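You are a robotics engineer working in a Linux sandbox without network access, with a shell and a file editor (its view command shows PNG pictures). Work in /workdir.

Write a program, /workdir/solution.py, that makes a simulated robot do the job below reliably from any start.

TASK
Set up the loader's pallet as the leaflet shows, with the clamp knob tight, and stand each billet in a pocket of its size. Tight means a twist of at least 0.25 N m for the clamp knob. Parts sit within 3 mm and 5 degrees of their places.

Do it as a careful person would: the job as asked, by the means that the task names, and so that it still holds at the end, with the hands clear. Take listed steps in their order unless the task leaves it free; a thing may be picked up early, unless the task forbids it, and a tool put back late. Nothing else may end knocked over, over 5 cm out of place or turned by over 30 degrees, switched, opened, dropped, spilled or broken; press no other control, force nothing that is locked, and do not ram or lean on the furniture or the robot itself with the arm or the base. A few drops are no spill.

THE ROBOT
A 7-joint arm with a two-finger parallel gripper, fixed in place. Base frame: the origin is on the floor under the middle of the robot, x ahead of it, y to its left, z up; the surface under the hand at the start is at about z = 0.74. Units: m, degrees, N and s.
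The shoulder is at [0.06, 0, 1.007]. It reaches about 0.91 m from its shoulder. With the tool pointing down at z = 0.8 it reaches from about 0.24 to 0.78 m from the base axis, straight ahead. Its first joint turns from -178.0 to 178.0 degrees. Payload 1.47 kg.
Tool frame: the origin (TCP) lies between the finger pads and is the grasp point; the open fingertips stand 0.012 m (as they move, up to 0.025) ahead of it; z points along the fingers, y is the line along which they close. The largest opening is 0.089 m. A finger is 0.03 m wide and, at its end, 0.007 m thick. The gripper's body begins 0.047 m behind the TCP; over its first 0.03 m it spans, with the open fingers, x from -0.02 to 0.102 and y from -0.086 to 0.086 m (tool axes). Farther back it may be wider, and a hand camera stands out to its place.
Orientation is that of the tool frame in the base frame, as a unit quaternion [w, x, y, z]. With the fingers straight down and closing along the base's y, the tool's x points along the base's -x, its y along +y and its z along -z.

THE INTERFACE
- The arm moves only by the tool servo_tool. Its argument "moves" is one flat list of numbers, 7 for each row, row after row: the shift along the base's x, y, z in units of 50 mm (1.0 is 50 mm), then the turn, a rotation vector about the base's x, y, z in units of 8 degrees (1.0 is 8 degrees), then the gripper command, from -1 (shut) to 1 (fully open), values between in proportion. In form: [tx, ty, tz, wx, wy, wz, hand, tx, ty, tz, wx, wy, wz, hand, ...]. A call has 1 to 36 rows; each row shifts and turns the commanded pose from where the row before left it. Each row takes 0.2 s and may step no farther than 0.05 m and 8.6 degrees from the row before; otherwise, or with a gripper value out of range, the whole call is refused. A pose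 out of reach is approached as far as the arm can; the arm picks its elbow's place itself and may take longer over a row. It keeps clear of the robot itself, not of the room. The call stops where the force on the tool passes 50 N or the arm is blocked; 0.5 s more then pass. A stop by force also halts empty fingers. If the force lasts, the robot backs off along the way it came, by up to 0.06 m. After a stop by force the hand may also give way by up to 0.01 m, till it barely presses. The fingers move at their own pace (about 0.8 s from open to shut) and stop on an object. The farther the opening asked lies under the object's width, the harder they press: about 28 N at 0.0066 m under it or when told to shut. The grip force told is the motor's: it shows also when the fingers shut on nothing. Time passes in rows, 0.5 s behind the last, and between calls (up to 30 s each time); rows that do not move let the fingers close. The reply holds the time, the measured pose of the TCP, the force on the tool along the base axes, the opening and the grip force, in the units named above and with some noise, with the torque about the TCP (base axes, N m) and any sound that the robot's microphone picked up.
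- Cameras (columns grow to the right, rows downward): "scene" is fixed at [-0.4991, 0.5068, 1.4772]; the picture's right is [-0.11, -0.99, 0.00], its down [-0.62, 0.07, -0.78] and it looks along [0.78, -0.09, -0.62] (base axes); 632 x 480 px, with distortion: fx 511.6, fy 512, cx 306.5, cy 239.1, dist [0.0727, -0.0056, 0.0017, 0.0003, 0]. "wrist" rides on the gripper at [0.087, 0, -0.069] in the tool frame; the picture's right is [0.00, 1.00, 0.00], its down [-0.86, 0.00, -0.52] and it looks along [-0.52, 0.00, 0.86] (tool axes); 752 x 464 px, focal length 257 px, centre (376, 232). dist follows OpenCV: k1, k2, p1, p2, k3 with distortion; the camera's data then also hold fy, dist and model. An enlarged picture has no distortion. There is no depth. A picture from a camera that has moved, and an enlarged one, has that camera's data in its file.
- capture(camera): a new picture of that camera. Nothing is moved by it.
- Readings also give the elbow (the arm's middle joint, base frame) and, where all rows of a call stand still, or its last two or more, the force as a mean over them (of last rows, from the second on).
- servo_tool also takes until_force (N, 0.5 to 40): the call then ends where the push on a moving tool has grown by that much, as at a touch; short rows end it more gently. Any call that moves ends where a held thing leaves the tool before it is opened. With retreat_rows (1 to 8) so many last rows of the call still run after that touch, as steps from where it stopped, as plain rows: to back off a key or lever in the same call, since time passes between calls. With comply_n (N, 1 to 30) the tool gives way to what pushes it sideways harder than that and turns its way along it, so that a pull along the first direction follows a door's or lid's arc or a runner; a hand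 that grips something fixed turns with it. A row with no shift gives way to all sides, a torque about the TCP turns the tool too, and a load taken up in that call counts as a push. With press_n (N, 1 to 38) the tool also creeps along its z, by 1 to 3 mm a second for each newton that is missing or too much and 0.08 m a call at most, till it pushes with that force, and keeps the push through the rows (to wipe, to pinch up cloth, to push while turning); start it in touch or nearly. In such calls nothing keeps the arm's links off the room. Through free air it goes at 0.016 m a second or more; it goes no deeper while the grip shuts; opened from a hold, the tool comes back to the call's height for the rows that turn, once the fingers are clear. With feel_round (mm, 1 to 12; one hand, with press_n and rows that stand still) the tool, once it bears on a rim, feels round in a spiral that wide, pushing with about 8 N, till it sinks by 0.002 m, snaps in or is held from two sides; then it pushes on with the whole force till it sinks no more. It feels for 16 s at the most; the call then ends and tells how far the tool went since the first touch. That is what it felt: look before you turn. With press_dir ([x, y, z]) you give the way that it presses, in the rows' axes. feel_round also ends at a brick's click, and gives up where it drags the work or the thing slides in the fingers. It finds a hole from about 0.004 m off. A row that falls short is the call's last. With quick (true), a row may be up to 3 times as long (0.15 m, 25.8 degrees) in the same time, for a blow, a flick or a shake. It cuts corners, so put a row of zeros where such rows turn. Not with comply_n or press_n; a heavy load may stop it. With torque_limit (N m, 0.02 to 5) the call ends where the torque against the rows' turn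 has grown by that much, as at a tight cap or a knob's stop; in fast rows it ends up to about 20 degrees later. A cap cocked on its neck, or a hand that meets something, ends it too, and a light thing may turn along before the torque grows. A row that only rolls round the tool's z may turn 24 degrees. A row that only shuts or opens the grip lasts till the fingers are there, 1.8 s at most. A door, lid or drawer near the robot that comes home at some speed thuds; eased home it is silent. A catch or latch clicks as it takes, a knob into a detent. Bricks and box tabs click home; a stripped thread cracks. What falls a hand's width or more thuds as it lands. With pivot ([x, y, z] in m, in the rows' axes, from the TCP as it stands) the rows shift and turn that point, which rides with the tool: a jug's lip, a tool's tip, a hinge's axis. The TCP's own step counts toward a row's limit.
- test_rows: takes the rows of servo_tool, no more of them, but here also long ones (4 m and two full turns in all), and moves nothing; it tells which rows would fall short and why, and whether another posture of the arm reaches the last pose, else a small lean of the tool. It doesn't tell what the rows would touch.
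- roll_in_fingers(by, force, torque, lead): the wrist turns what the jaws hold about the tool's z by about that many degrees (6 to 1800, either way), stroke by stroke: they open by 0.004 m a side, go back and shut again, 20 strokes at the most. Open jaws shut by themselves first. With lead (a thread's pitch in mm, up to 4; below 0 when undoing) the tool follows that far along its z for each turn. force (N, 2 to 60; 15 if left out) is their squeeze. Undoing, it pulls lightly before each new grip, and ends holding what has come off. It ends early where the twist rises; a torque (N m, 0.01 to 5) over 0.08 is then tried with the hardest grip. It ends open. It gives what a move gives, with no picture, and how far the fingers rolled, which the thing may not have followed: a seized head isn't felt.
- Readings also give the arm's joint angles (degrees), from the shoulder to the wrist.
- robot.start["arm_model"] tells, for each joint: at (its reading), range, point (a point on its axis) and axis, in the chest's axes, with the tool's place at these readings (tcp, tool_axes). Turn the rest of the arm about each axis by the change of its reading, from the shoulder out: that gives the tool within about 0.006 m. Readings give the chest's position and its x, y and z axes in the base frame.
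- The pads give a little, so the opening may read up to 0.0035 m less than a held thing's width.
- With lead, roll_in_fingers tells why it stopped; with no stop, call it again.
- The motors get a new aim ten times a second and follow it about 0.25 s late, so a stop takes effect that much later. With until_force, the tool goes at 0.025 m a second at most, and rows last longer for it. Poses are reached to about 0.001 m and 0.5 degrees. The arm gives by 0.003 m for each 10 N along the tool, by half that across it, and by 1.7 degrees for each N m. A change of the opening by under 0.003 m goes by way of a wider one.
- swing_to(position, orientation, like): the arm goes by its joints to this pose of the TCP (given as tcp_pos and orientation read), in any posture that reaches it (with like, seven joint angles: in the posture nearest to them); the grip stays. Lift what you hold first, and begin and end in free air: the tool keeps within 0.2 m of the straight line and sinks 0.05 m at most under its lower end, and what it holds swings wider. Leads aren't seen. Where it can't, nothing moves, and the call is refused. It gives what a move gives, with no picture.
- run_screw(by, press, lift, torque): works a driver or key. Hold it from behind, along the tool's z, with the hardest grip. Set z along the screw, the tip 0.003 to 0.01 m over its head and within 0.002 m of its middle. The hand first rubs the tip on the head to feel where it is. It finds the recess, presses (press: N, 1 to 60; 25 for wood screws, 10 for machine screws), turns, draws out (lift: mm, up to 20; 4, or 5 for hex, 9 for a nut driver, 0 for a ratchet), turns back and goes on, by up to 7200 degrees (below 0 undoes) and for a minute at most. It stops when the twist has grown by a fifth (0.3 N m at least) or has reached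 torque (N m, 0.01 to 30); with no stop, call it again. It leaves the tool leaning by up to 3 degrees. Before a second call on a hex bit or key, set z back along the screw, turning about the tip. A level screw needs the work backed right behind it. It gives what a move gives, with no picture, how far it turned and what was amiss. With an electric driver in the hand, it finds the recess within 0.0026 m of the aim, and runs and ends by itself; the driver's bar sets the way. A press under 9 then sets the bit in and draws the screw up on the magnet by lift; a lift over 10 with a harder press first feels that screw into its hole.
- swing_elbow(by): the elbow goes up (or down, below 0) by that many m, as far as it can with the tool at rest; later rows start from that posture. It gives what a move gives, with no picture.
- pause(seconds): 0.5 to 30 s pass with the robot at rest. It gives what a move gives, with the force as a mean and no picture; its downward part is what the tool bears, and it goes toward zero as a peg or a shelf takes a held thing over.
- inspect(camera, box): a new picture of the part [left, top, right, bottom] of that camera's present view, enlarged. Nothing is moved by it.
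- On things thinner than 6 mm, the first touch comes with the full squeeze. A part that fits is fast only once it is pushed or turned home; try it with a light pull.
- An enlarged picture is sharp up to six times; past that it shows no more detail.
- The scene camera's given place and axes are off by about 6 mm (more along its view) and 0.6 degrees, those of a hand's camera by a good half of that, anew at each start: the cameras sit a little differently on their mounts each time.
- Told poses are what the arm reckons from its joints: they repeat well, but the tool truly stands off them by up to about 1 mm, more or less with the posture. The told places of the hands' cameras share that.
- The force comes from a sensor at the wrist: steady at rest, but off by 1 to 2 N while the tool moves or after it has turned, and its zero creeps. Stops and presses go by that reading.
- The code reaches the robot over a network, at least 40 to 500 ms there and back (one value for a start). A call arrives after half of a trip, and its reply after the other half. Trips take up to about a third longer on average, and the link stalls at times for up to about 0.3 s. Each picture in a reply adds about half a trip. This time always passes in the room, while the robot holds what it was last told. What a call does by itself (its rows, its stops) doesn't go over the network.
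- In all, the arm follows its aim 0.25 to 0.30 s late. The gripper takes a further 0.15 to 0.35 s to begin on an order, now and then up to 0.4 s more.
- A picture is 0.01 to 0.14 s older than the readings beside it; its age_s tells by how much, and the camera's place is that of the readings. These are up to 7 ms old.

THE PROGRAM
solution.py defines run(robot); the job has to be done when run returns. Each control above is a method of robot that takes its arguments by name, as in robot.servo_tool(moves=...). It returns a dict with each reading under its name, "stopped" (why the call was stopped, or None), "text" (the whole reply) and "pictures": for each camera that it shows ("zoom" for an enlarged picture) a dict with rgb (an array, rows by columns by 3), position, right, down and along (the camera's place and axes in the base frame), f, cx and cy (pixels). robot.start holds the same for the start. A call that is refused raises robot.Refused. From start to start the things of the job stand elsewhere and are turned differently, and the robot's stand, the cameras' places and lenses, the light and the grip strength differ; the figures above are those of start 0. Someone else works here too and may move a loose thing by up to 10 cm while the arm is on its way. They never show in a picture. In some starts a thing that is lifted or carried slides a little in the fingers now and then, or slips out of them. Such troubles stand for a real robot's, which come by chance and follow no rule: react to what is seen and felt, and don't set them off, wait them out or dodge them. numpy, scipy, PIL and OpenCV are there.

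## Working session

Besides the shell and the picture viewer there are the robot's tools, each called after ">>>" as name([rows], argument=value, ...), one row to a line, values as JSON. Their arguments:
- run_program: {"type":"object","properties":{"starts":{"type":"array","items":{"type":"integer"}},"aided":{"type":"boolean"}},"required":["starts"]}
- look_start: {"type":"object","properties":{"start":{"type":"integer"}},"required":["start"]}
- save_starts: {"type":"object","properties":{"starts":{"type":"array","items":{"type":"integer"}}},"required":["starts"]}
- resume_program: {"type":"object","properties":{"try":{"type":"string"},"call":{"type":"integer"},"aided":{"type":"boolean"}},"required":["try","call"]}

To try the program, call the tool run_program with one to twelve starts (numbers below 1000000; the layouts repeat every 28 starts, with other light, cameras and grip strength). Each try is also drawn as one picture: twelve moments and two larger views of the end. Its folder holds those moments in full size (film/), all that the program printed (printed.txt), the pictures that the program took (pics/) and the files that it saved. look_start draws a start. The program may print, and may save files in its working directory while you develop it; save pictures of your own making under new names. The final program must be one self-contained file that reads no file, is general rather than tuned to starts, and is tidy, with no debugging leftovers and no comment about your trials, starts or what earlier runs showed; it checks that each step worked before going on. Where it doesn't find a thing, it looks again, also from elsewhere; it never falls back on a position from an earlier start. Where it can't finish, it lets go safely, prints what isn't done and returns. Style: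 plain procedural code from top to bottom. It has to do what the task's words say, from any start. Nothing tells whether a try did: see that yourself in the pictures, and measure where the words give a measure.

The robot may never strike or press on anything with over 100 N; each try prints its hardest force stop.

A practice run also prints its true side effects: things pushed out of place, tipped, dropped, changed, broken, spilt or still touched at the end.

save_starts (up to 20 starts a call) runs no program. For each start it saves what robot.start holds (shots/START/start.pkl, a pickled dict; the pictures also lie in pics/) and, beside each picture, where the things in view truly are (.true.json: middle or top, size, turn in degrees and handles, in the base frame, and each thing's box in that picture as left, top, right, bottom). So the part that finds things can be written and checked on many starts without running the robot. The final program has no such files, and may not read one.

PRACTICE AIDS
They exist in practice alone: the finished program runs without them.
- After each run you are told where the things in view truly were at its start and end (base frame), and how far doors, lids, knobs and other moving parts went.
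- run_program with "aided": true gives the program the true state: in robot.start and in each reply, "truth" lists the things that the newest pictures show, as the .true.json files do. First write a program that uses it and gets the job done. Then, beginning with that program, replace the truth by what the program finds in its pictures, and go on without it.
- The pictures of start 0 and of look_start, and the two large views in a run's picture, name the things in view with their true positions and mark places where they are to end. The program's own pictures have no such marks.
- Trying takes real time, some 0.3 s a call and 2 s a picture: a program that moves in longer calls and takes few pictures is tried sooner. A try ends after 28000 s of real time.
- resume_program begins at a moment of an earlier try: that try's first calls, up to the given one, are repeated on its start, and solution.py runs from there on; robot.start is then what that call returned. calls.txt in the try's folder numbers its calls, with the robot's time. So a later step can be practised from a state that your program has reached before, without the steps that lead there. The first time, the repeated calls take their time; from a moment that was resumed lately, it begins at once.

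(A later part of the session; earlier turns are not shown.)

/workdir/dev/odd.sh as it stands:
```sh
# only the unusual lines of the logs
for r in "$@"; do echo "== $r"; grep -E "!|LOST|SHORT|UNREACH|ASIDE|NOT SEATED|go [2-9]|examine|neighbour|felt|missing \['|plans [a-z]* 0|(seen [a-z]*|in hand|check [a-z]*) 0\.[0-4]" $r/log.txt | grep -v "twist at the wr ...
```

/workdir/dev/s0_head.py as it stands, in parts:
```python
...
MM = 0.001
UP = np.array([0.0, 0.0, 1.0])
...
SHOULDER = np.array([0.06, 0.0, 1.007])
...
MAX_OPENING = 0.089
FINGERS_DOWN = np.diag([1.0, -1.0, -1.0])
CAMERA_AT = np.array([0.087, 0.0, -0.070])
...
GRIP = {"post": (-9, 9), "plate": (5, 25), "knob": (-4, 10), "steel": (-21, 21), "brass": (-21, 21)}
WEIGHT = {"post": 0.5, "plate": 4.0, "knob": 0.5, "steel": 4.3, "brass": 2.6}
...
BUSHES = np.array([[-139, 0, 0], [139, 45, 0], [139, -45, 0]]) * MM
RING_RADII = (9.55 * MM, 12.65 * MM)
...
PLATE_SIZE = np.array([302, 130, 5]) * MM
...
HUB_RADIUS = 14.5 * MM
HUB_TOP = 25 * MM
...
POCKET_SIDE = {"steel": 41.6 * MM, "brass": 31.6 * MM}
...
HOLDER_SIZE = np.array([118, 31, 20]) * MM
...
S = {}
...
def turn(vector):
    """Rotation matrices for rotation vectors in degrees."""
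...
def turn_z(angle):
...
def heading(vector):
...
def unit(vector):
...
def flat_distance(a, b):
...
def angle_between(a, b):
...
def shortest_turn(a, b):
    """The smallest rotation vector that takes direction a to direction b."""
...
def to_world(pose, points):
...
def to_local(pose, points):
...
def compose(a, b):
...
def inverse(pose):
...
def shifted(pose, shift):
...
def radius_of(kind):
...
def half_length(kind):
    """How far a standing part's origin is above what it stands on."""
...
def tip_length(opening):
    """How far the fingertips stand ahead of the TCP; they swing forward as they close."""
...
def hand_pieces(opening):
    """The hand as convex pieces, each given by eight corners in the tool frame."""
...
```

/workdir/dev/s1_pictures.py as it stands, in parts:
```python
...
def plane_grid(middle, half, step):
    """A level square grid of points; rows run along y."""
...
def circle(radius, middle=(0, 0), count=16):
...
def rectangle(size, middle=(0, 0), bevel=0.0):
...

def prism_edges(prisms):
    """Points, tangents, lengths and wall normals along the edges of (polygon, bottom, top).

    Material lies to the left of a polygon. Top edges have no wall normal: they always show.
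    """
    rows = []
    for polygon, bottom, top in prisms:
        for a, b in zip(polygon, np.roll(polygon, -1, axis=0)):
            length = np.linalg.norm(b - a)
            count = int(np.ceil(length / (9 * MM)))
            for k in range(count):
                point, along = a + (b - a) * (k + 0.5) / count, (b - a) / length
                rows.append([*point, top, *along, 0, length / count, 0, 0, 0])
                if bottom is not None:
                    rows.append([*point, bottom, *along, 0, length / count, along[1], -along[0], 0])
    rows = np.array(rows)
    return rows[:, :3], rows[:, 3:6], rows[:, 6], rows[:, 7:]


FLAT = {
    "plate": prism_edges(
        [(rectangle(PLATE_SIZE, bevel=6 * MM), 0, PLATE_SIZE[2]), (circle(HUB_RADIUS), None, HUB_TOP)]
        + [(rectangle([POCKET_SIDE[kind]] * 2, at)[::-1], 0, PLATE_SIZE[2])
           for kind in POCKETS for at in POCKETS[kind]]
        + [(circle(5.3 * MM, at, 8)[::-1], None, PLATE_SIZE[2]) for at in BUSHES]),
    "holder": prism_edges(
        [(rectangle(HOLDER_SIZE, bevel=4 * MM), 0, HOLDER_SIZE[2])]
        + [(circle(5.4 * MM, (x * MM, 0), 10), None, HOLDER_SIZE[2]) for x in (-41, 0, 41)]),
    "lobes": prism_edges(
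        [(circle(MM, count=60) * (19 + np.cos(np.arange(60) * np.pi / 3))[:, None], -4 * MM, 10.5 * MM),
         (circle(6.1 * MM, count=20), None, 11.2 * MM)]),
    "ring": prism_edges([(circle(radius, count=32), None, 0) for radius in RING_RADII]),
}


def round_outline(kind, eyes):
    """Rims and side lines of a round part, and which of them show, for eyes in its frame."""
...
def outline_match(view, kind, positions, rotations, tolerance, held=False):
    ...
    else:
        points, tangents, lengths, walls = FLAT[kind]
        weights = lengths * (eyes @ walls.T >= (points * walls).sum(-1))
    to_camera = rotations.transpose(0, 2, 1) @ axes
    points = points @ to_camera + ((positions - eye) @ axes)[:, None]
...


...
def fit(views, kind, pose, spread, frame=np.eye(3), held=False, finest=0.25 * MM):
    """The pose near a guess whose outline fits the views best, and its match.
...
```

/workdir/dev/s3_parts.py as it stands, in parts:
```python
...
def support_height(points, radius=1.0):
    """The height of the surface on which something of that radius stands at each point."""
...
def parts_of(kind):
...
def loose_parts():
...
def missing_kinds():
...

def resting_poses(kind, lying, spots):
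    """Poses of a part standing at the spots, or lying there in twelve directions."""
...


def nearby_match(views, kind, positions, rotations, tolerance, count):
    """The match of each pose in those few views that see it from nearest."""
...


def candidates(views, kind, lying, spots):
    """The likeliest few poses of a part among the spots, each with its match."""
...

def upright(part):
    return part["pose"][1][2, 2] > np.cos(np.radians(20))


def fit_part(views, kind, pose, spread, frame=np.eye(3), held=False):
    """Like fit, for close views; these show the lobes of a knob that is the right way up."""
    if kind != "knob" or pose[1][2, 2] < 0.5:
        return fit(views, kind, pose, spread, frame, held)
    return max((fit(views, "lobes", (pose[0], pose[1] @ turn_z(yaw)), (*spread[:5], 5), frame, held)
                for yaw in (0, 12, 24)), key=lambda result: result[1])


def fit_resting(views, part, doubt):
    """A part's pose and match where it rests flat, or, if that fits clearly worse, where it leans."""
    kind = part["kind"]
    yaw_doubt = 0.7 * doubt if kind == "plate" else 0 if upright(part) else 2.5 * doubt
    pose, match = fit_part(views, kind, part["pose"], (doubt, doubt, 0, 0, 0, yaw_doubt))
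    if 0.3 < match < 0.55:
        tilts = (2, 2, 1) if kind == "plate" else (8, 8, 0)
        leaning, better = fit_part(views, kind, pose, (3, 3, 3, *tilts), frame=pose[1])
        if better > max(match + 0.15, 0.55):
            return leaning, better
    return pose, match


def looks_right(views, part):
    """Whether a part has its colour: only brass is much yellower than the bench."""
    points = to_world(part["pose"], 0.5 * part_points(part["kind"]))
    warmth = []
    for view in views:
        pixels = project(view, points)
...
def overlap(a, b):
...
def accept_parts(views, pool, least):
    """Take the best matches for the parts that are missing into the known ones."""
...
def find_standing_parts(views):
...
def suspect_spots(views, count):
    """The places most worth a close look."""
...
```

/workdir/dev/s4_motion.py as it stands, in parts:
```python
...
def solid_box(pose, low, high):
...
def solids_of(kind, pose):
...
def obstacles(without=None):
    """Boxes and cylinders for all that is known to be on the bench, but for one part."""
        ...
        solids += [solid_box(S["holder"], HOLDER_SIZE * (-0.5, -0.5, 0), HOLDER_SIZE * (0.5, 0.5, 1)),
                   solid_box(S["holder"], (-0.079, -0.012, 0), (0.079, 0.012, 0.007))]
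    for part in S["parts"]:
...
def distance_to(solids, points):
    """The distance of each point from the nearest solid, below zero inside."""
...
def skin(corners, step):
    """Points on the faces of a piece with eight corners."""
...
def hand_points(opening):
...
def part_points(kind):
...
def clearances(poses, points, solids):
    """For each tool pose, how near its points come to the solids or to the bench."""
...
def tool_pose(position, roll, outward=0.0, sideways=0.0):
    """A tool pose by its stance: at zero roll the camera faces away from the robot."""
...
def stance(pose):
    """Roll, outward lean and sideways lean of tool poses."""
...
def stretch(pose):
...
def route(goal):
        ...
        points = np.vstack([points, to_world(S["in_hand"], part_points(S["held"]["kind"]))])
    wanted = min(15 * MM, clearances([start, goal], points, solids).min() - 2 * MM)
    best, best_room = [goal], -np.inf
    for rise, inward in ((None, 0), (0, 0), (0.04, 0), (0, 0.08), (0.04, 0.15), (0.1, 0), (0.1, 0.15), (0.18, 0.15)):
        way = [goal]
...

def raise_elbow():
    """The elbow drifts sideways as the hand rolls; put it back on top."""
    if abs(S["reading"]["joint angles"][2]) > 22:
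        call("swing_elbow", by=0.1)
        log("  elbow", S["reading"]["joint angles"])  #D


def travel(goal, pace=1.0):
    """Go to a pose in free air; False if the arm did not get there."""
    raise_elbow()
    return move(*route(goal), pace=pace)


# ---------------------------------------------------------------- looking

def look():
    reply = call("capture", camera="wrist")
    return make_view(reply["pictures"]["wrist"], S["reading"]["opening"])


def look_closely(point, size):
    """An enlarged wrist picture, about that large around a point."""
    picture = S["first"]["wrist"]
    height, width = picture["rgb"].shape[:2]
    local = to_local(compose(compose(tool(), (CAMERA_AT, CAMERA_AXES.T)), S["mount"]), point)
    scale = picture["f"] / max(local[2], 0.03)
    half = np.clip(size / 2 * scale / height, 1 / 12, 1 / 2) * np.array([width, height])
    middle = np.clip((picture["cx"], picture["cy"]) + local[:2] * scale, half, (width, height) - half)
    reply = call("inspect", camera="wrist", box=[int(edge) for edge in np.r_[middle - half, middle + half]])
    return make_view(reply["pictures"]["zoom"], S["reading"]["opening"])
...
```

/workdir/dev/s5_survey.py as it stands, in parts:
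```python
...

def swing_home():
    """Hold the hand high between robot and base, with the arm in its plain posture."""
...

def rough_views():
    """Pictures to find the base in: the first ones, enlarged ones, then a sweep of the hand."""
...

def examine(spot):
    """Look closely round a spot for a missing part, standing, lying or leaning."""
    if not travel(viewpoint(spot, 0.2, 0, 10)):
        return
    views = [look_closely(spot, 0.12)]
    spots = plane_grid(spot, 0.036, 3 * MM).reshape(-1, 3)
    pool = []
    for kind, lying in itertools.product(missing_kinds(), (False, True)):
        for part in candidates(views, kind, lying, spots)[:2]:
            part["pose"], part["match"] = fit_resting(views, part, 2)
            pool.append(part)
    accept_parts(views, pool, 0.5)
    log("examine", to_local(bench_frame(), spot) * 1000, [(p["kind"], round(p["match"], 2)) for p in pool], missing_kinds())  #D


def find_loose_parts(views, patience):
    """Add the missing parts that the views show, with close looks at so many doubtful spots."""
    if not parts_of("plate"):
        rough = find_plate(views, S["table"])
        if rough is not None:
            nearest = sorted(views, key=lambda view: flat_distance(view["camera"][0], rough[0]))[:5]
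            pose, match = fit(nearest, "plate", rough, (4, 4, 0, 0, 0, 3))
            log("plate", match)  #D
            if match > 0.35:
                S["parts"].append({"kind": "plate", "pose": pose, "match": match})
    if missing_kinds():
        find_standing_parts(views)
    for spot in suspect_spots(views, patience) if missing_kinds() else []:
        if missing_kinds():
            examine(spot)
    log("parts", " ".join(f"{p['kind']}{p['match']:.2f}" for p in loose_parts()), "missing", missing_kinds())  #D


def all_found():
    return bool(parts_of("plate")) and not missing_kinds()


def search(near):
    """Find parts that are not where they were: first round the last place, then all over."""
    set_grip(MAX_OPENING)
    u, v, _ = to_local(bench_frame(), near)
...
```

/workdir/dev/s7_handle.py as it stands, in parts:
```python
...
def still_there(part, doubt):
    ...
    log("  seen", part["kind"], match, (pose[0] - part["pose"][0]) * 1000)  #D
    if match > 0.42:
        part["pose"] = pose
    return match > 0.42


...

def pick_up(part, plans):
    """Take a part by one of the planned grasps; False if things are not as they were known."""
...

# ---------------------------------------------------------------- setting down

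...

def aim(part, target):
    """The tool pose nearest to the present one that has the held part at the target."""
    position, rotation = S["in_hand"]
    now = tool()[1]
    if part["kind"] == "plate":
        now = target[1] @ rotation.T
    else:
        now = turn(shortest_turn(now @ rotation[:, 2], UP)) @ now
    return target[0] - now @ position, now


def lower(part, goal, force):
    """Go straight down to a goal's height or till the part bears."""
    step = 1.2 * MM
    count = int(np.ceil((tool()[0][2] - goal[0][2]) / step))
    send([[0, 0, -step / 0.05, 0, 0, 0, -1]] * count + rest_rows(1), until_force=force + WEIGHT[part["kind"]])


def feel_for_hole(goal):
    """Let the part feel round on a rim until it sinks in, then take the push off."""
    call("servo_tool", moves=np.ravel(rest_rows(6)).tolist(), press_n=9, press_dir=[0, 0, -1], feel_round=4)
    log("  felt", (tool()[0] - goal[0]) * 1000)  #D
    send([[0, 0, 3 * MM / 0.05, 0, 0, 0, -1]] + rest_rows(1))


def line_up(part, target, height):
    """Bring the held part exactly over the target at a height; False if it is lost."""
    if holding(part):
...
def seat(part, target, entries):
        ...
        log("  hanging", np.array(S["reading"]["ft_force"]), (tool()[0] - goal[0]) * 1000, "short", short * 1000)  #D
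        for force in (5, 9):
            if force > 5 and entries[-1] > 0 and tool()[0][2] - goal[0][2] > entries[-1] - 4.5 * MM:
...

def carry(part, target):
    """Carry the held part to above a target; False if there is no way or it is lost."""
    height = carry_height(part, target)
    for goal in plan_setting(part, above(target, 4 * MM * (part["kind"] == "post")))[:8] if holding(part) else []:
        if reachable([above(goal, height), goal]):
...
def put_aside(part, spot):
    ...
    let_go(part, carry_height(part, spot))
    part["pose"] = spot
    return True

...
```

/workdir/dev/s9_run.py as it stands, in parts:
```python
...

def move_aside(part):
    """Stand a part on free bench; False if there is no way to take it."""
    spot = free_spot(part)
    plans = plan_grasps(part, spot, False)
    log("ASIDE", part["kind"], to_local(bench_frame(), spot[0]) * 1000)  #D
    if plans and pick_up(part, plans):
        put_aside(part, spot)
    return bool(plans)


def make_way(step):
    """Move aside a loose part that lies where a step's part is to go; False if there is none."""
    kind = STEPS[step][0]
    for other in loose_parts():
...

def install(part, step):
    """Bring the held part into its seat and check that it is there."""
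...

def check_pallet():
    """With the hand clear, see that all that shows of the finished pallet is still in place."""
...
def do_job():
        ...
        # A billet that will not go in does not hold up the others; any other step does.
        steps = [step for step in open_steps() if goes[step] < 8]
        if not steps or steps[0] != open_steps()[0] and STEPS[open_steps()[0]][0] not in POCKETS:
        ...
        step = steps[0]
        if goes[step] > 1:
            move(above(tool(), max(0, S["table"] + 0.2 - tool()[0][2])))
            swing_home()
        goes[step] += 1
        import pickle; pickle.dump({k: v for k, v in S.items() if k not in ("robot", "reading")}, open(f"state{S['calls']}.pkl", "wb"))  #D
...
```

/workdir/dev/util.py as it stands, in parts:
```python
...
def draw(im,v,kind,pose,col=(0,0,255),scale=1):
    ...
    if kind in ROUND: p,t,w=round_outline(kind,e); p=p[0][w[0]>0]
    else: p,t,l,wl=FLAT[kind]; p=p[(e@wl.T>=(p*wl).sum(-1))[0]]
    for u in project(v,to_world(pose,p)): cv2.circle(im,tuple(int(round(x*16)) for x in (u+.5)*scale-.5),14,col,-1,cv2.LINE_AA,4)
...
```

```bash
cd /workdir && sed -n '1,/STEP 2 post go 1/p' runs/017_start24/log.txt | cut -c1-170 | grep -v "hanging\|shut" | head -50; sed -n '/STEP 5 steel go 1/,/STEP 5 steel go 3/p;/STEP 7 steel go 1/,/STEP 7 steel go 2/p' runs/017_start14/log.txt | cut -c1-150;  sed -n '/LOST brass/,+22p' runs/017_start14/log.txt | cut -c1-170
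```

```text
[23 43] calibrated [ 0.42 -0.48  5.96] [-0.29  0.08 -0.02] [384.92 385.08 756.61] -44.94
[23 43] plate 0.83
[23 43] parts plate0.83 brass0.80 brass0.78 brass0.78 steel0.78 steel0.76 steel0.75 steel0.75 brass0.74 post0.72 knob0.69 post0.67 post0.65 missing []
[23 43] STEP 0 post go 1 [40.0, 4.3, -4.4, 121.7, 0.5, 27.8, -0.3]
[23 43] plans post 18 5.50 [-15.32  -0.     0.  ] 14.00 [-9. -0. 19.]
[27 56]   seen post 0.80 [0.04 0.23 0.  ]
[30 61]   seen post 0.73 [-0.4  -0.62  0.  ]
[37 71] LOST post 6.70 [0.29 0.49 0.88]
[49 87] examine [   8. -124.   14.] [('post', 0.29), ('post', 0.2), ('post', 0.29), ('post', 0.2)] ['post']
[51 90] examine [-356.  -48.   19.] [('post', 0.21), ('post', 0.19), ('post', 0.22), ('post', 0.25)] ['post']
[53 94] examine [-120. -156.   14.] [('post', 0.28), ('post', 0.24), ('post', 0.24), ('post', 0.26)] ['post']
[53 94] parts plate0.83 brass0.80 brass0.78 brass0.78 steel0.78 steel0.76 steel0.75 steel0.75 brass0.74 knob0.69 post0.67 post0.65 missing ['post']
[72 126]   elbow [89.1, 28.4, 3.8, 88.1, -2.6, 37.4, 1.5]
[74 128] examine [-296.  -28.   19.] [('post', 0.2), ('post', 0.14), ('post', 0.26), ('post', 0.24)] ['post']
[76 131] examine [-136.   -32.    30.6] [('post', 0.74), ('post', 0.17), ('post', 0.68), ('post', 0.18)] []
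[76 131] parts plate0.83 brass0.80 brass0.78 brass0.78 steel0.78 steel0.76 steel0.75 steel0.75 brass0.74 knob0.69 post0.67 post0.65 post0.74 missing []
[76 131] STEP 0 post go 2 [73.4, 7.0, -7.6, 128.4, 1.5, 34.7, -1.1]
[76 131] plans post 6 4.18 [-4.65 -0.14 -4.22] 14.00 [-0. -0. 25.]
[80 136]   seen post 0.57 [ -2.51  -3.85 -12.3 ]
[82 140] STEP 0 post go 3 [48.4, -20.9, 1.2, 127.9, 0.5, 53.1, -0.2]
[82 140] plans post 32 3.70 [-4.12 -0.    0.  ] 14.00 [ 0.  0. 21.]
[86 143]   seen post 0.89 [ 0.08 -0.7   0.  ]
[89 148]   seen post 0.80 [-0.04 -0.28  0.  ]
[98 162]   in hand 0.69 [0.19 0.26 0.12] [ 0.    0.77 -0.  ]
[102 168]   lowered [0.41 0.08 6.74] [-0.2 -0.6  0.1] [0.02 0.03 0.01]
[102 171]   ! servo_tool ['stopped in row 6: it sank and bears again, or is held from two sides; the commanded pose is now the measured one']
[103 171]   felt [ 0.01 -1.02 -0.66]
[105 175]   lowered [-0.19 -0.52 -0.66] [-0.3 -0.2  0.4] [-0.03 -0.04  0.  ]
[109 179]   check post 0.80 [ 0.23  0.58 -0.31] 0.62
[109 179] STEP 1 post go 1 [55.0, 18.9, 10.6, 111.8, -4.3, 49.1, 8.2]
[109 179] plans post 8 2.11 [-4.19 -0.    0.  ] 14.00 [ 0.  0. 19.]
[113 183]   seen post 0.91 [-0.22  0.2   0.  ]
[116 188]   seen post 0.82 [-0.14  0.1   0.  ]
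[125 202]   in hand 0.75 [-1.01  0.16  0.54] [ 0.    0.65 -0.  ]
[129 210]   lowered [-0.19 -0.08 -0.44] [-0.5  0.   0.6] [-0.01 -0.02  0.  ]
[133 214]   check post 0.86 [ 0.39  0.13 -0.28] 0.57
[133 214] STEP 2 post go 1 [37.3, 23.8, -2.5, 104.3, 1.1, 53.0, 3.9]
[161 436] STEP 5 steel go 1 [40.9, 43.0, 11.3, 74.8, -8.5, 62.6, 19.9]
[161 436] plans steel 8 2.89 [ 4.02 -0.    0.  ] 14.00 [ 0.    0.   27.89]
[164 439]   seen steel 0.84 [0.2  0.25 0.  ]
[167 445]   seen steel 0.19 [-27.88   0.87   0.  ]
[168 447] STEP 5 steel go 2 [26.7, 5.2, 14.6, 124.6, -2.0, 50.4, -2.6]
[168 447] plans steel 8 2.89 [ 4.02 -0.    0.  ] 14.00 [ 0.    0.   27.89]
[171 449]   seen steel 0.04 [0.23 0.27 0.  ]
[178 456] parts brass0.82 brass0.81 brass0.80 brass0.79 steel0.74 steel0.73 steel0.70 steel0.71 missing []
[180 460] STEP 5 steel go 3 [47.1, -21.2, 1.3, 128.3, 0.8, 52.6, -0.7]
[228 537] STEP 7 steel go 1 [50.7, 39.5, -5.9, 79.5, -2.9, 51.4, 33.0]
[228 537] plans steel 8 3.01 [ 1.84 11.99  0.38] 14.00 [-1.25 -0.   29.76]
[232 541]   seen steel 0.85 [-0.55  0.13  0.  ]
[235 547]   seen steel 0.74 [-0.4  -0.16  0.  ]
[238 552]   shut 40.00 26.40 [-0.2  0.4  0.3]
[241 558]   ! servo_tool ['heard: thud', 'stopped in row 8: the held thing left the tool; the commanded pose is now the measured one', 'heard: thud']
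[242 558]   MOVE SHORT [ 257.26 -327.04   39.9 ] [ -0.79   0.33 -72.09] [48.79  7.87  8.98] 0.60 [20.1, 37.4, 1.1, 73.5, 2.1, 58.1, -13.3] stopped in 
[242 558] LOST steel 0.00 [0.7  0.25 0.93]
[252 570] parts brass0.82 brass0.81 brass0.80 brass0.79 steel0.70 steel0.73 missing []
[252 570] STEP 7 steel go 2 [23.8, 28.0, -0.6, 88.3, -0.1, 37.7, 0.6]
[363 757] LOST brass 0.00 [0.56 0.24 0.89]
[375 772] examine [20.  12.  53.6] [('brass', 0.71), ('brass', 0.21), ('brass', 0.28), ('brass', 0.2)] ['brass']
[377 776] examine [ 200. -284.   14.] [('brass', 0.19), ('brass', 0.14), ('brass', 0.3), ('brass', 0.26)] ['brass']
[379 779] examine [ 304. -140.   14.] [('brass', 0.2), ('brass', 0.2), ('brass', 0.74), ('brass', 0.75)] []
[379 779] parts brass0.80 brass0.75 missing []
[379 779] STEP 11 brass go 2 [24.4, 20.4, -7.0, 112.2, 3.8, 37.4, -2.3]
[379 779] plans brass 8 3.05 [-6.63 -0.    0.  ] 14.00 [ 0.    0.   28.67]
[382 783]   seen brass 0.90 [-0.33  0.03  0.  ]
[385 788]   seen brass 0.84 [-0.3  -0.05  0.  ]
[386 790]   shut 29.50 27.40 [-0.5  1.2  0.6]
[392 801]   in hand 0.80 [ 0.03 -0.18 -0.6 ] [-0.    0.06 -0.  ]
[395 805]   hanging [-0.1  0.1 -2.7] [-0.28 -0.48 26.62] short 0.00
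[396 811]   lowered [ 0.12  0.62 -0.28] [-0.4  0.1 -1.3] [ 0.01 -0.06  0.  ]
[400 816]   check brass 0.77 [-0.1   0.77  0.18] 0.31
[400 816] STEP 12 brass go 1 [53.9, 37.1, 6.1, 80.5, -4.3, 62.8, 0.9]
[400 816] plans brass 8 4.75 [-76.69  12.6  -53.27] 14.00 [-6.88 -0.   14.84]
[400 816] ASIDE brass [ 320.  -140.    22.5]
[403 822]   seen brass 0.71 [0.03 0.58 0.  ]
[406 827]   seen brass 0.70 [-0.1   0.04  0.  ]
[409 832]   shut 29.30 27.20 [0.7 0.  0.3]
[413 837]   elbow [47.5, 31.6, -13.9, 102.6, -54.3, 65.5, 126.6]
[416 846]   in hand 0.83 [-2.8  -0.48  0.67] [-0.    0.62 -0.  ]
[419 850]   hanging [ 0.1  0.3 -2.7] [0.05 0.05 4.1 ] short 1.00
```

```bash
cd /workdir
python - <<'E'
s=open('dev/s1_pictures.py').read()
a=s.index('def prism_edges'); b=s.index('def round_outline')
s=s[:a]+'''def prism_edges(prisms):
    """Points, tangents, lengths and the two face normals along the edges of (polygon, bottom, top).

    Material lies to the left of a polygon. With one height None, only the other face counts.
    """
    rows = []
    for polygon, bottom, top in prisms:
        walled = bottom is not None and top is not None
        for a, b in zip(polygon, np.roll(polygon, -1, axis=0)):
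            length = np.linalg.norm(b - a)
            count, along = int(np.ceil(length / (9 * MM))), (b - a) / length
            rows += [[*(a + (b - a) * (k + 0.5) / count), height, *along, 0, length / count,
                      walled * along[1], walled * -along[0], 0, 0, 0, facing]
                     for k in range(count) for height, facing in ((top, 1), (bottom, -1)) if height is not None]
    rows = np.array(rows)
    return rows[:, :3], rows[:, 3:6], rows[:, 6], (rows[:, 7:10], rows[:, 10:])


FLAT = {
    "plate": prism_edges(
        [(rectangle(PLATE_SIZE, bevel=6 * MM), 0, PLATE_SIZE[2]), (circle(HUB_RADIUS), None, HUB_TOP)]
        + [(rectangle([POCKET_SIDE[kind]] * 2, at)[::-1], 0, PLATE_SIZE[2])
           for kind in POCKETS for at in POCKETS[kind]]
        + [(circle(5.3 * MM, at, 8)[::-1], None, PLATE_SIZE[2]) for at in BUSHES]),
    "holder": prism_edges(
        [(rectangle(HOLDER_SIZE, bevel=4 * MM), 0, HOLDER_SIZE[2])]
        + [(circle(5.4 * MM, (x * MM, 0), 10), None, HOLDER_SIZE[2]) for x in (-41, 0, 41)]),
    "lobes": prism_edges(
        [(circle(MM, count=60) * (19 + np.cos(np.arange(60) * np.pi / 3))[:, None], -4 * MM, 10.5 * MM),
         (circle(6.1 * MM, count=20), None, 11.2 * MM), (circle(10 * MM, count=24), -11 * MM, None)]),
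    "ring": prism_edges([(circle(radius, count=32), None, 0) for radius in RING_RADII]),
}


'''+s[b:]
s=s.replace('''        points, tangents, lengths, walls = FLAT[kind]
        weights = lengths * (eyes @ walls.T >= (points * walls).sum(-1))
''','''        points, tangents, lengths, faces = FLAT[kind]
        weights = lengths * np.any([eyes @ normals.T > (points * normals).sum(-1) for normals in faces], axis=0)
''')
open('dev/s1_pictures.py','w').write(s)
s=open('dev/util.py').read()
s=s.replace("p=p[(e@wl.T>=(p*wl).sum(-1))[0]]","p=p[np.any([e@n.T>(p*n).sum(-1) for n in wl],axis=0)[0]]")
open('dev/util.py','w').write(s)

s=open('dev/s0_head.py').read()
s=s.replace('''FINGERS_DOWN = np.diag([1.0, -1.0, -1.0])''','''UPSIDE_DOWN = np.diag([1.0, -1.0, -1.0])''')
open('dev/s0_head.py','w').write(s)

s=open('dev/s3_parts.py').read()
a=s.index('def resting_poses'); b=s.index('def nearby_match')
s=s[:a]+'''def resting_turns(kind, lying):
    """The ways a part can stand or lie; only the knob's two ends differ."""
    if lying:
        return turn_z(np.arange(0, 360 if kind == "knob" else 180, 15)) @ turn([0, 90, 0])
    return np.array([np.eye(3), UPSIDE_DOWN][:1 + (kind == "knob")])


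def resting_poses(kind, lying, spots):
    positions, rotations = spots.copy(), resting_turns(kind, lying)
    positions[:, 2] = (support_height(spots) + radius_of(kind) if lying
                       else support_height(spots, radius_of(kind)) + half_length(kind))
    return np.repeat(positions, len(rotations), axis=0), np.tile(rotations, (len(positions), 1, 1))


'''+s[b:]
a=s.index('def upright'); b=s.index('def looks_right')
s=s[:a]+'''def upright(part):
    return part["pose"][1][2, 2] > np.cos(np.radians(25))


def fit_part(views, kind, pose, spread, frame=np.eye(3), held=False):
    """Like fit, for close views; these show the knob's lobes, whose turn has to be found too."""
    if kind != "knob":
        return fit(views, kind, pose, spread, frame, held)
    spread = np.hypot(spread, np.r_[0, 0, 0, 4 * (np.abs(pose[1][:, 2] @ frame) > 0.3)])
    return max((fit(views, "lobes", (pose[0], pose[1] @ turn_z(yaw)), spread, frame, held)
                for yaw in (0, 12, 24)), key=lambda result: result[1])


def fit_resting(views, part, doubt):
    """A part's pose and match, shifted and turned on what it rests on."""
    yaw_doubt = 0.7 if part["kind"] == "plate" else 2.5 * (abs(part["pose"][1][2, 2]) < 0.99)
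    return fit_part(views, part["kind"], part["pose"], doubt * np.array([1, 1, 0, 0, 0, yaw_doubt]))


def fit_leaning(views, part):
    """A part's pose and match with no assumption on what it rests on; it takes several views."""
    pose, flat = part["pose"], part["kind"] == "plate"
    for spread in ((8, 8, 10, 6, 4, 4), (2, 2, 2, 1, 1, 1)) if flat else ((5, 5, 5, 14, 14, 0), (1.5, 1.5, 1.5, 4, 4, 0)):
        pose, match = fit_part(views, part["kind"], pose, spread, pose[1])
    if pose[1][2, 2] < 0 and part["kind"] not in ("plate", "knob"):
        pose = pose[0], pose[1] @ UPSIDE_DOWN
    return pose, match


'''+s[b:]
open('dev/s3_parts.py','w').write(s)

s=open('dev/s4_motion.py').read()
s=s.replace('''                   solid_box(S["holder"], (-0.079, -0.012, 0), (0.079, 0.012, 0.007))]''','''                   solid_box(S["holder"], (-0.079, -0.012, 0), (0.079, 0.012, 0.003)),
                   solid_box(S["holder"], (-0.074, -0.005, 0), (0.074, 0.005, 0.007))]''')
s=s.replace('wanted = min(15 * MM,','wanted = min(12 * MM,')
s=s.replace('''    for rise, inward in ((None, 0), (0, 0), (0.04, 0), (0, 0.08), (0.04, 0.15), (0.1, 0), (0.1, 0.15), (0.18, 0.15)):''',
'''    for rise, inward in ((None, 0), (0, 0), (0.03, 0), (0.08, 0), (0, 0.06), (0.04, 0.12), (0.1, 0.15), (0.18, 0.15)):''')
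a=s.index('def raise_elbow'); b=s.index('# ---------------------------------------------------------------- looking')
s=s[:a]+'''def raise_elbow():
    """The elbow drifts sideways as the hand rolls; put it back on top."""
    if abs(to_local((SHOULDER, turn_z(heading(tool()[0] - SHOULDER))), S["reading"]["elbow"])[1]) > 0.06:
        call("swing_elbow", by=0.1)
        log("  elbow", S["reading"]["joint angles"])  #D


def home():
    """A high pose between the robot and the pallet."""
    return tool_pose(SHOULDER + 0.45 * unit((S["base"][0] - SHOULDER) * (1, 1, 0)) + 0.06 * UP, 0, 20)


def go_home():
    move(*route(home()))
    swing(home())
    log("  HOME", S["reading"]["joint angles"])  #D


def travel(goal, pace=1.0):
    """Go to a pose in free air; False if the arm did not get there."""
    # After a steep lean the wrist may have flipped over, which leaves the hand little roll.
    if S["held"] is None and abs(S["reading"]["joint angles"][4]) > 90:
        go_home()
    if S["held"] is None:
        raise_elbow()
    return move(*route(goal), pace=pace)


'''+s[b:]
open('dev/s4_motion.py','w').write(s)

s=open('dev/s5_survey.py').read()
a=s.index('def swing_home'); b=s.index('def rough_views'); s=s[:a]+s[b:]
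s=s.replace("swing_home()","swing(home())")
a=s.index('def examine'); b=s.index('def all_found')
s=s[:a]+'''def examine(spot):
    """Look closely from two sides round a spot for a missing part, standing, lying or leaning."""
    views = [look_closely(spot, 0.12) for roll in (-40, 40) if travel(viewpoint(spot, 0.2, roll, 0))]
    spots = plane_grid(spot, 0.036, 3 * MM).reshape(-1, 3)
    pool = []
    for kind in missing_kinds() if views else []:
        found = [part for lying in (False, True) for part in candidates(views, kind, lying, spots)
                 if not any(overlap(part, other) for other in S["parts"])]
        found = sorted(found, key=lambda part: -part["match"])[:4]
        found += [{"kind": kind, "pose": seat_of(step)} for step in open_steps()
                  if STEPS[step][0] == kind and flat_distance(seat_of(step)[0], spot) < 0.04]
        for part in found:
            part["pose"], part["match"] = fit_resting(views, part, 2)
        found.sort(key=lambda part: -part["match"])
        for part in found[:3] if found and 0.22 < found[0]["match"] < 0.55 else []:
            pose, match = fit_leaning(views, part)
            if match > part["match"] + 0.12:
                part.update(pose=pose, match=match)
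        pool += found
    accept_parts(views, pool, 0.45)
    log("examine", to_local(bench_frame(), spot) * 1000, [(p["kind"], round(p["match"], 2), round(p["pose"][1][2, 2], 1)) for p in pool], missing_kinds())  #D


def locate_plate(views):
    """Add the plate to the known parts: flat on the bench, or else resting on something."""
    best = {"match": 0.4}
    for height, leaning in ((0, False), (0.01, True), (0.03, True), (0.05, True)):
        plate = {"kind": "plate", "pose": find_plate(views, S["table"] + height)}
        if plate["pose"] is None:
            continue
        nearest = sorted(views, key=lambda view: flat_distance(view["camera"][0], plate["pose"][0]))[:4]
        plate["pose"], plate["match"] = fit_leaning(nearest, plate) if leaning else fit_resting(nearest, plate, 4)
        log("plate", height, plate["match"], to_local(bench_frame(), plate["pose"][0]) * 1000, angle_between(plate["pose"][1][:, 2], UP))  #D
        if plate["match"] > best["match"] + 0.05 * leaning:
            best = plate
        if best["match"] > 0.62:
            break
    S["parts"] += [best] * ("pose" in best)


def find_loose_parts(views, patience):
    """Add the missing parts that the views show, with close looks at so many doubtful spots."""
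    if views and not parts_of("plate"):
        locate_plate(views)
    if views and missing_kinds():
        find_standing_parts(views)
    for spot in suspect_spots(views, patience) if views and missing_kinds() else []:
        if missing_kinds():
            examine(spot)
    log("parts", " ".join(f"{p['kind']}{p['match']:.2f}" for p in loose_parts()), "missing", missing_kinds())  #D


'''+s[b:]
open('dev/s5_survey.py','w').write(s)
E
cat > dev/s6_plan.py <<'E'
# ---------------------------------------------------------------- planning grasps

SPINS = turn_z(np.arange(0, 360, 15))
CARRY_HEIGHT = 0.1


def grip_pose(kind, pitch, aside, along):
    """A part's pose in the tool frame, pitched about the line on which the fingers close.

    The point that far along its axis (mm) lies that far aside from the fingertips' middle.
    """
    rotation = turn([0, pitch, 0]) @ UPSIDE_DOWN
    return (aside * MM, 0, tip_length(2 * radius_of(kind))) - along * MM * rotation[:, 2], rotation


def grips(part, target):
    """Poses in the fingers that could take a part to a target, each with a cost, the cheapest first."""
    kind = part["kind"]
    low, high = GRIP[kind]
    tilts = [angle_between(pose[1][:, 2], UP) for pose in (part["pose"], target)]
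    if min(tilts) > 60 and max(tilts) < 120:
        poses = [shifted(grip_pose(kind, pitch, aside, 0), -min(radius_of(kind) - rise * MM, 0.02) * UP)
                 for pitch in (90, -90) for aside in range(-16, 17, 4) for rise in (2.8, 4.5, 6)]
    else:
        steep = max(tilts) - min(tilts) > 60
        pitches = np.array((32, 38, 45, 52, 58) if steep else (12, 24, 35, 45))
        pitches = np.r_[[0] * (not steep), pitches, -pitches] + 180 * (max(tilts) > 120 and kind == "knob")
        poses = [grip_pose(kind, *values) for values in itertools.product(
            pitches, np.arange(-12, 13, 1.5 if steep else 3), np.arange(low + 1, high, 1 if high < 12 and steep else 2))]
    line, options = np.arange(low + 0.25, high, 0.5), []
    for position, rotation in poses:
        x, _, z = (position / MM + np.outer(line, rotation[:, 2])).T
        touching = (np.abs(x) < 14.5) & (np.abs(z + 18.5 - tip_length(2 * radius_of(kind)) / MM) < 18)
        if touching.sum() >= 11:
            cost = 60 / min(touching.sum(), 30) + 0.15 * abs(x[touching].mean())
            cost += 0.05 * np.degrees(np.arcsin(abs(rotation[0, 2])))
            cost += 0.1 * WEIGHT[kind] * abs(line[touching].mean()) * (max(tilts) > 60)
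            options.append((cost, (position, rotation)))
    return sorted(options, key=lambda option: option[0])


def finger_points(kind, gap):
    """The hand open by a gap round a part, together with its fingertips once shut."""
    width = 2 * radius_of(kind)
    return np.vstack([hand_points(width + gap)] + [skin(piece, 8 * MM) for piece in hand_pieces(width)[0:4:3]])


def holding_poses(pose, in_hand, points, solids, margin=1.8 * MM):
    """The tool poses that hold a part at a pose, all round its axis, and what each costs."""
    rotations = pose[1] @ SPINS @ in_hand[1].T
    positions = pose[0] - rotations @ in_hand[0]
    poses, costs = list(zip(positions, rotations)), np.full(len(SPINS), np.inf)
    raised = positions + max(S["table"] + CARRY_HEIGHT - pose[0][2], 0) * UP
    tips = points[points[:, 2] > points[:, 2].max() - 3 * MM]
    usable = np.flatnonzero((np.abs(rotations[:, 2, 1]) < 0.4) & (rotations[:, 2, 2] < -0.45)
                            & (positions[:, 2] + (rotations[:, 2] @ points.T).min(axis=1) > S["table"] + margin))
    for test in (lambda k: clearances([poses[n] for n in k], tips, solids) > margin,
                 lambda k: within_reach((positions[k], rotations[k])) & within_reach((raised[k], rotations[k])),
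                 lambda k: clearances([poses[n] for n in k], points, solids) > margin):
        usable = usable[test(usable)] if len(usable) else usable
    if len(usable):
        room = clearances([shifted(poses[k], 7 * MM * UP) for k in usable], points, solids)
        roll, outward, _ = stance((positions[usable], rotations[usable]))
        costs[usable] = (0.6 * np.maximum(8.5 - room / MM, 0) + 0.005 * np.abs(roll) + 0.04 * np.maximum(outward - 35, 0)
                         + 50 * np.maximum(stretch((positions[usable], rotations[usable])) - 0.6, 0))
    return poses, costs


def plan_grasps(part, target, straight=False):
    """Tool poses, with finger gaps, that take a part so that it can be set down at a target.

    With straight, the part's axis has to be the tool's. The best ones come first.
    """
    kind, solids = part["kind"], obstacles(part)
    own = solids_of(kind, part["pose"])[:kind == "plate"]
    ends = [part["pose"]]
    if kind not in ("plate", "knob") and not upright(part):
        ends.append((part["pose"][0], part["pose"][1] @ UPSIDE_DOWN))
    gaps = [(14 * MM, 0, finger_points(kind, 14 * MM)), (8 * MM, 2, finger_points(kind, 8 * MM))]
    plans = []
    for cost, in_hand in grips(part, target):
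        if len(plans) > 5 and cost + 1 > plans[0][0]:
            break
        if straight and (in_hand[1][0, 2] != 0 or in_hand[0][0] != 0):
            continue
        setting = None
        for end, (gap, extra, points) in itertools.product(ends, gaps):
            poses, taking = holding_poses(end, in_hand, points, solids + own)
            if setting is None and np.isfinite(taking).any():
                setting = holding_poses(target, in_hand, gaps[1][2], solids, 2.6 * MM)[1]
                # The plate keeps its turn in the fingers, and shows best with its length across the picture.
                setting = setting + np.abs(SPINS[:, 0, 0]) if kind == "plate" else setting.min()
            if setting is not None:
                totals = cost + extra + taking + setting
                plans += [(totals[k], poses[k], gap) for k in np.argsort(totals)[:4] if np.isfinite(totals[k])]
        plans.sort(key=lambda plan: plan[0])
    log("plans", kind, len(plans), *([plans[0][0], stance(plans[0][1]), plans[0][2]*1000, to_local(plans[0][1], part["pose"][0]) * 1000] if plans else []))  #D
    return [plan[1:] for plan in plans[:12]]


def plan_setting(part, target):
    """Tool poses that set the held part down at a target, or just above it; the best first."""
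    kind = part["kind"]
    poses, costs = holding_poses(shifted(target, (5 if kind == "post" else 2) * MM * UP), S["in_hand"],
                                 finger_points(kind, 8 * MM), obstacles(part))
    if kind == "plate":
        return poses[:1]
    costs += 0.004 * np.abs(stance(tool())[0] - [stance(pose)[0] for pose in poses])
    return [poses[k] for k in np.argsort(costs) if np.isfinite(costs[k])]


def free_spot(part, rotations, in_hand):
    """A pose on bare bench, turned in one of the given ways, where that grip on the part has room."""
    kind, bench, solids = part["kind"], bench_frame(), obstacles(part)
    spots = plane_grid(np.zeros(3), 0.42, 0.03).reshape(-1, 3)
    spots = to_world(bench, spots[np.abs(spots[:, 1]) < (0.07 if kind == "plate" else 0.16)])
    rise = half_length(kind) if abs(rotations[0][2, 2]) > 0.5 else radius_of(kind)
    poses = [(spot + rise * UP, rotation) for spot in spots for rotation in rotations]
    outline, points = part_points(kind), finger_points(kind, 14 * MM)
    room = distance_to(solids, np.array([to_world(pose, outline) for pose in poses])).min(axis=1)
    places = np.array([pose[0] for pose in poses])
    costs = (-100 * np.minimum(room, 0.05) + 99 * (room < 0.008) + 2 * flat_distance(places, part["pose"][0])
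             + 50 * np.maximum(np.abs(flat_distance(places, SHOULDER) - 0.52) - 0.12, 0))
    best = np.argsort(costs)[:25 * len(rotations)]
    hand = [min(holding_poses(poses[k], in_hand, points, solids)[1].min(), 20) for k in best]
    return poses[best[np.argmin(costs[best] + hand)]]


def standing_spot(part, in_hand=None):
    """A free place where the part can stand the right way up, and be taken again from above."""
    kind = part["kind"]
    rotations = turn_z(np.arange(45, 360, 45)) @ S["base"][1] if kind == "plate" else [np.eye(3)]
    return free_spot(part, rotations, in_hand or grip_pose(kind, 0, 0, GRIP[kind][0] + 4))


def better_places(part):
    """Places that bring a part a stage nearer to standing upright in easy reach, the best first.

    A quarter turn takes a grasp that leans one way and a release that leans the other way.
    """
    kind = part["kind"]
    leaning = grip_pose(kind, -38, 4, GRIP[kind][0] + 8)
    if part["pose"][1][2, 2] > -0.5 or kind != "knob":
        yield standing_spot(part, None if upright(part) else leaning)
    if not upright(part) and kind != "plate":
        yield free_spot(part, resting_turns("knob", True)[::2], leaning)
    if part["pose"][1][2, 2] < -0.5 and kind == "knob":
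        yield free_spot(part, [UPSIDE_DOWN], grip_pose(kind, 180, 0, 6))


E
sed -i 's/FINGERS_DOWN/UPSIDE_DOWN/g' dev/s*.py
python - <<'E'
s=open('/workdir/dev/s7_handle.py').read()
s=s.replace('''    if match > 0.42:
        part["pose"] = pose
    return match > 0.42
''','''    if match < np.clip(0.75 * part["match"], 0.38, 0.52):
        return False
    part["pose"] = pose
    return True
''')
a=s.index('def pick_up'); b=s.index('# ---------------------------------------------------------------- setting down')
s=s[:a]+'''def carry_height(part, pose):
    """How far above a pose the part clears all that can stand on the bench."""
    lowest = to_world(pose, part_points(part["kind"]))[:, 2].min()
    return max(S["table"] + CARRY_HEIGHT - lowest, 0.07)


def reach_for(part, plans):
    """Put the open fingers round a part by one of the plans; False if things are not as they were known."""
    kind, planned = part["kind"], part["pose"]
    height = carry_height(part, planned)
    if abs(S["reading"]["joint angles"][4]) > 90:
        go_home()
    for grasp, gap in plans:
        if reachable([above(grasp, height), grasp]):
            break
    else:
        return False
    S["grip"] = min(2 * radius_of(kind) + gap + 16 * MM, MAX_OPENING)
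    if not travel(above(grasp, height - 15 * MM)):
        return False
    gone = neighbours_gone(part) + [part] * (not still_there(part, 2.5))
    for other in gone:
        forget(other)
    if gone:
        search(planned[0])
    if gone or np.linalg.norm(part["pose"][0] - planned[0]) > 4 * MM:
        return False

    S["grip"], measured = 2 * radius_of(kind) + gap, part["pose"]
    axis = 0 if kind == "plate" else 2
    correction = turn(shortest_turn(planned[1][:, axis], measured[1][:, axis]))
    grasp = measured[0] + correction @ (grasp[0] - planned[0]), correction @ grasp[1]
    move(above(grasp, 0.055))
    if not (move(grasp, pace=0.1, until_force=6) and still_there(part, 1.2)
            and np.linalg.norm(part["pose"][0] - measured[0]) < 2.5 * MM):
        move(above(tool(), height))
        return False
    settle(shifted(grasp, (part["pose"][0] - measured[0]) * (1, 1, 0)))
    return True


def pick_up(part, plans):
    """Take a part and lift it clear; False if it was not taken."""
    if not reach_for(part, plans):
        return False
    set_grip(0)
    log("  shut", S["reading"]["opening"] * 1000, S["reading"]["finger_force"], np.array(S["reading"]["ft_force"]))  #D
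    lifted = above(tool(), carry_height(part, part["pose"]))
    if not holding(part):
        lose(part)
        return False
    # Closing centres the part and lays its axis along the pads.
    position, rotation = compose(inverse(tool()), part["pose"])
    if rotation[2, 2] > 0.3 and part["kind"] != "knob":
        rotation = rotation @ UPSIDE_DOWN
    S["in_hand"] = position * (1, 0, 1), turn(shortest_turn(rotation[:, 2], unit(rotation[:, 2] * (1, 0, 1)))) @ rotation
    S["held"] = part
    if move(above(tool(), 12 * MM), pace=0.15) or holding(part):
        move(lifted, pace=0.7)
    return True


'''+s[b:]
a=s.index('def aim('); b=s.index('def line_up')
s=s[:a]+'''def aim(part, target):
    """The tool pose nearest to the present one that has the held part at the target."""
    position, rotation = S["in_hand"]
    now = tool()[1]
    if part["kind"] == "plate":
        now = target[1] @ rotation.T
    else:
        now = turn(shortest_turn(now @ rotation[:, 2], target[1][:, 2])) @ now
    return target[0] - now @ position, now


def lower(part, goal, force):
    """Go straight down to a goal's height or till the part bears, and end with no push on it."""
    step, start = 1.2 * MM, tool()[0][2]
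    count = max(int(np.ceil((start - goal[0][2]) / step)), 0)
    if send([[0, 0, -step / 0.05, 0, 0, 0, -1]] * count + rest_rows(1), until_force=force + WEIGHT[part["kind"]]):
        strain = tool()[0][2] - (start - count * step)
        if strain > 1.5 * MM:
            send([[0, 0, min(strain - MM, 0.02) / 0.05, 0, 0, 0, -1]] + rest_rows(1))


def feel_for_hole():
    """Let the held part feel round on a rim until it sinks in."""
    call("servo_tool", moves=np.ravel(rest_rows(6)).tolist(), press_n=9, press_dir=[0, 0, -1], feel_round=4)


'''+s[b:]
a=s.index('        for force in (5, 9):'); b=s.index('def carry(')
s=s[:a]+'''        for force in (5, 10):
            left = tool()[0][2] - goal[0][2]
            if force > 5 and entries[-1] > 0 and left > entries[-1] - 4.5 * MM:
                feel_for_hole()
                log("  felt", (tool()[0] - goal[0]) * 1000)  #D
            else:
                lower(part, deepest, force)
                log("  lowered", (tool()[0] - goal[0]) * 1000, np.array(S["reading"]["ft_force"]), np.array(S["reading"]["moment"]))  #D
            if tool()[0][2] - goal[0][2] < enough or not holding(part):
                return holding(part)
    return False


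'''+s[b:]
s=s.replace('''    for goal in plan_setting(part, above(target, 4 * MM * (part["kind"] == "post")))[:8] if holding(part) else []:''','''    for goal in plan_setting(part, target)[:8] if holding(part) else []:''')
s=s.replace('''    part["pose"] = spot
    return True''','''    part["pose"] = spot
    return True''')
open('/workdir/dev/s7_handle.py','w').write(s)

s=open('/workdir/dev/s9_run.py').read()
a=s.index('def move_aside'); b=s.index('def make_way')
s=s[:a]+'''def move_aside(part):
    """Take a part to a better place on the bench; False if there is no way to take it."""
    for spot in better_places(part):
        plans = plan_grasps(part, spot)
        log("ASIDE", part["kind"], to_local(bench_frame(), spot[0]) * 1000, spot[1][:, 2])  #D
        if plans:
            if pick_up(part, plans):
                put_aside(part, spot)
            return True
    return False


'''+s[b:]
a=s.index('def install('); b=s.index('def check_pallet')
s=s[:a]+'''def finish(part, step):
    """With the fingers round a part that is in its seat: tighten it if it is the knob, let go and check."""
    target = seat_of(step)
    if part["kind"] == "knob" and not screw_down(target):
        return unscrew(part, target)
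    let_go(part, carry_height(part, target) - 15 * MM)
    part.update(pose=target, step=step)
    if not seen_at(part, target, look_at(part)):
        confirm(part)


def install(part, step):
    """Bring the held part into its seat, or else back to the bench."""
    if carry(part, seat_of(step)) and seat(part, seat_of(step), STEPS[step][2]):
        return finish(part, step)
    if holding(part):
        move(above(tool(), carry_height(part, compose(tool(), S["in_hand"]))), pace=0.4)
    put_aside(part, standing_spot(part, S["in_hand"]))


def work_on(step):
    """One go at a step: install a part for it, or else improve the situation."""
    kind, target = STEPS[step][0], seat_of(step)
    if not all_found():
        search(target[0])
    parts = sorted((part for part in loose_parts() if part["kind"] == kind),
                   key=lambda part: flat_distance(part["pose"][0], target[0]) + (not upright(part))
                   + max(flat_distance(part["pose"][0], SHOULDER) - 0.7, 0) * 5)
    offset = parts[0]["pose"][0] - target[0] if parts else UP
    if np.linalg.norm(offset * (1, 1, 0.25 if kind == "knob" else 1)) < 2.8 * MM and upright(parts[0]):
        if reach_for(parts[0], plan_grasps(parts[0], target, kind == "knob")):
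            finish(parts[0], step)
        return
    if make_way(step):
        return
    for part in parts:
        plans = plan_grasps(part, target, kind == "knob") if upright(part) else []
        if plans:
            if pick_up(part, plans):
                install(part, step)
            return
    # None can go straight to the seat: stand one in a better place, or take away what hems it in.
    for part in parts:
        around = [other for other in loose_parts() if other is not part and gap_between(part, other) < 0.04]
        if any(move_aside(thing) for thing in [part] + sorted(around, key=lambda other: gap_between(part, other))):
            return
    for part in parts:
        forget(part)


'''+s[b:]
s=s.replace('''        if goes[step] > 1:
            move(above(tool(), max(0, S["table"] + 0.2 - tool()[0][2])))
            swing_home()
''','''        if goes[step] > 2:
            go_home()
''').replace("goes[step] < 8","goes[step] < 10")
open('/workdir/dev/s9_run.py','w').write(s)
s=open('/workdir/dev/s7_handle.py').read()
s=s.rstrip()+'''


def unscrew(part, target):
    """Take a knob that did not run down properly off the stud again."""
    if knob_height(target) is not None:
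        roll(-1800, 0.6)
        roll(-900, 0.6)
        set_grip(0)
    S.update(held=part, in_hand=grip_pose("knob", 0, 0, GRIP["knob"][0] + 1))
    if holding(part) and move(above(tool(), 0.04), pace=0.1, until_force=8):
        put_aside(part, standing_spot(part))
    else:
        lose(part)


'''
open('/workdir/dev/s7_handle.py','w').write(s)
E
sh dev/build.sh; cat > dev/t7.py <<'E'
from util import *
import sys,sol
sol.log=lambda *w: print(*[f"{x:.2f}" if isinstance(x,float) else x for x in w])
for f in sys.argv[1:]:
    S.clear(); S.update(pickle.load(open(f,'rb'))); S['reading']={'t':0}
    p=[p for p in loose_parts() if p['kind']=='post'][0]; print(f,to_local(bench_frame(),p['pose'][0])*1000,p['pose'][1][:,2]@bench_frame()[1])
    for stage in range(3):
        t0=time.time(); print('direct'); plan_grasps(p,above(seat_of(2),.004)); print('  t %.1f'%(time.time()-t0))
        for spot in better_places(p):
            print('spot',to_local(bench_frame(),spot[0])*1000,spot[1][:,2],'t %.1f'%(time.time()-t0)); pl=plan_grasps(p,spot); print('  t %.1f'%(time.time()-t0))
            if pl: p['pose']=spot; break
        if upright(p): break
E
python dev/t7.py runs/017_start9/state75.pkl runs/017_start18/state73.pkl
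```

```text
runs/017_start9/state75.pkl [ -69.15 -100.5     9.  ] [-0.  1.  0.]
direct
plans post 3 10.70 [-18.34  55.05 -18.25] 14.00 [-6.44  0.   26.7 ]
  t 2.3
spot [300.  -0.  18.] [0. 0. 1.] t 3.5
plans post 6 7.35 [-18.17  55.11 -18.08] 14.00 [-9.09  0.   22.46]
  t 3.8
runs/017_start18/state73.pkl [-125.61 -127.25    9.  ] [0.03 1.   0.  ]
direct
plans post 0
  t 0.8
spot [-210. -150.   18.] [0. 0. 1.] t 1.8
plans post 0
  t 2.7
spot [-210. -150.    9.] [0.87 0.5  0.  ] t 4.0
plans post 24 11.50 [-16.37  -0.     0.  ] 14.00 [-16.   0.  22.]
  t 4.1
direct
plans post 8 8.58 [-43.4   42.14 -39.85] 14.00 [-6.44  0.   26.7 ]
  t 2.5
spot [-210. -150.   18.] [0. 0. 1.] t 3.5
plans post 8 6.52 [-42.95  42.45 -39.52] 14.00 [-9.09  0.   22.46]
  t 4.0/workdir/dev/sol.py:271: RuntimeWarning: invalid value encountered in divide
  count, along = int(np.ceil(length / (9 * MM))), (b - a) / length
```

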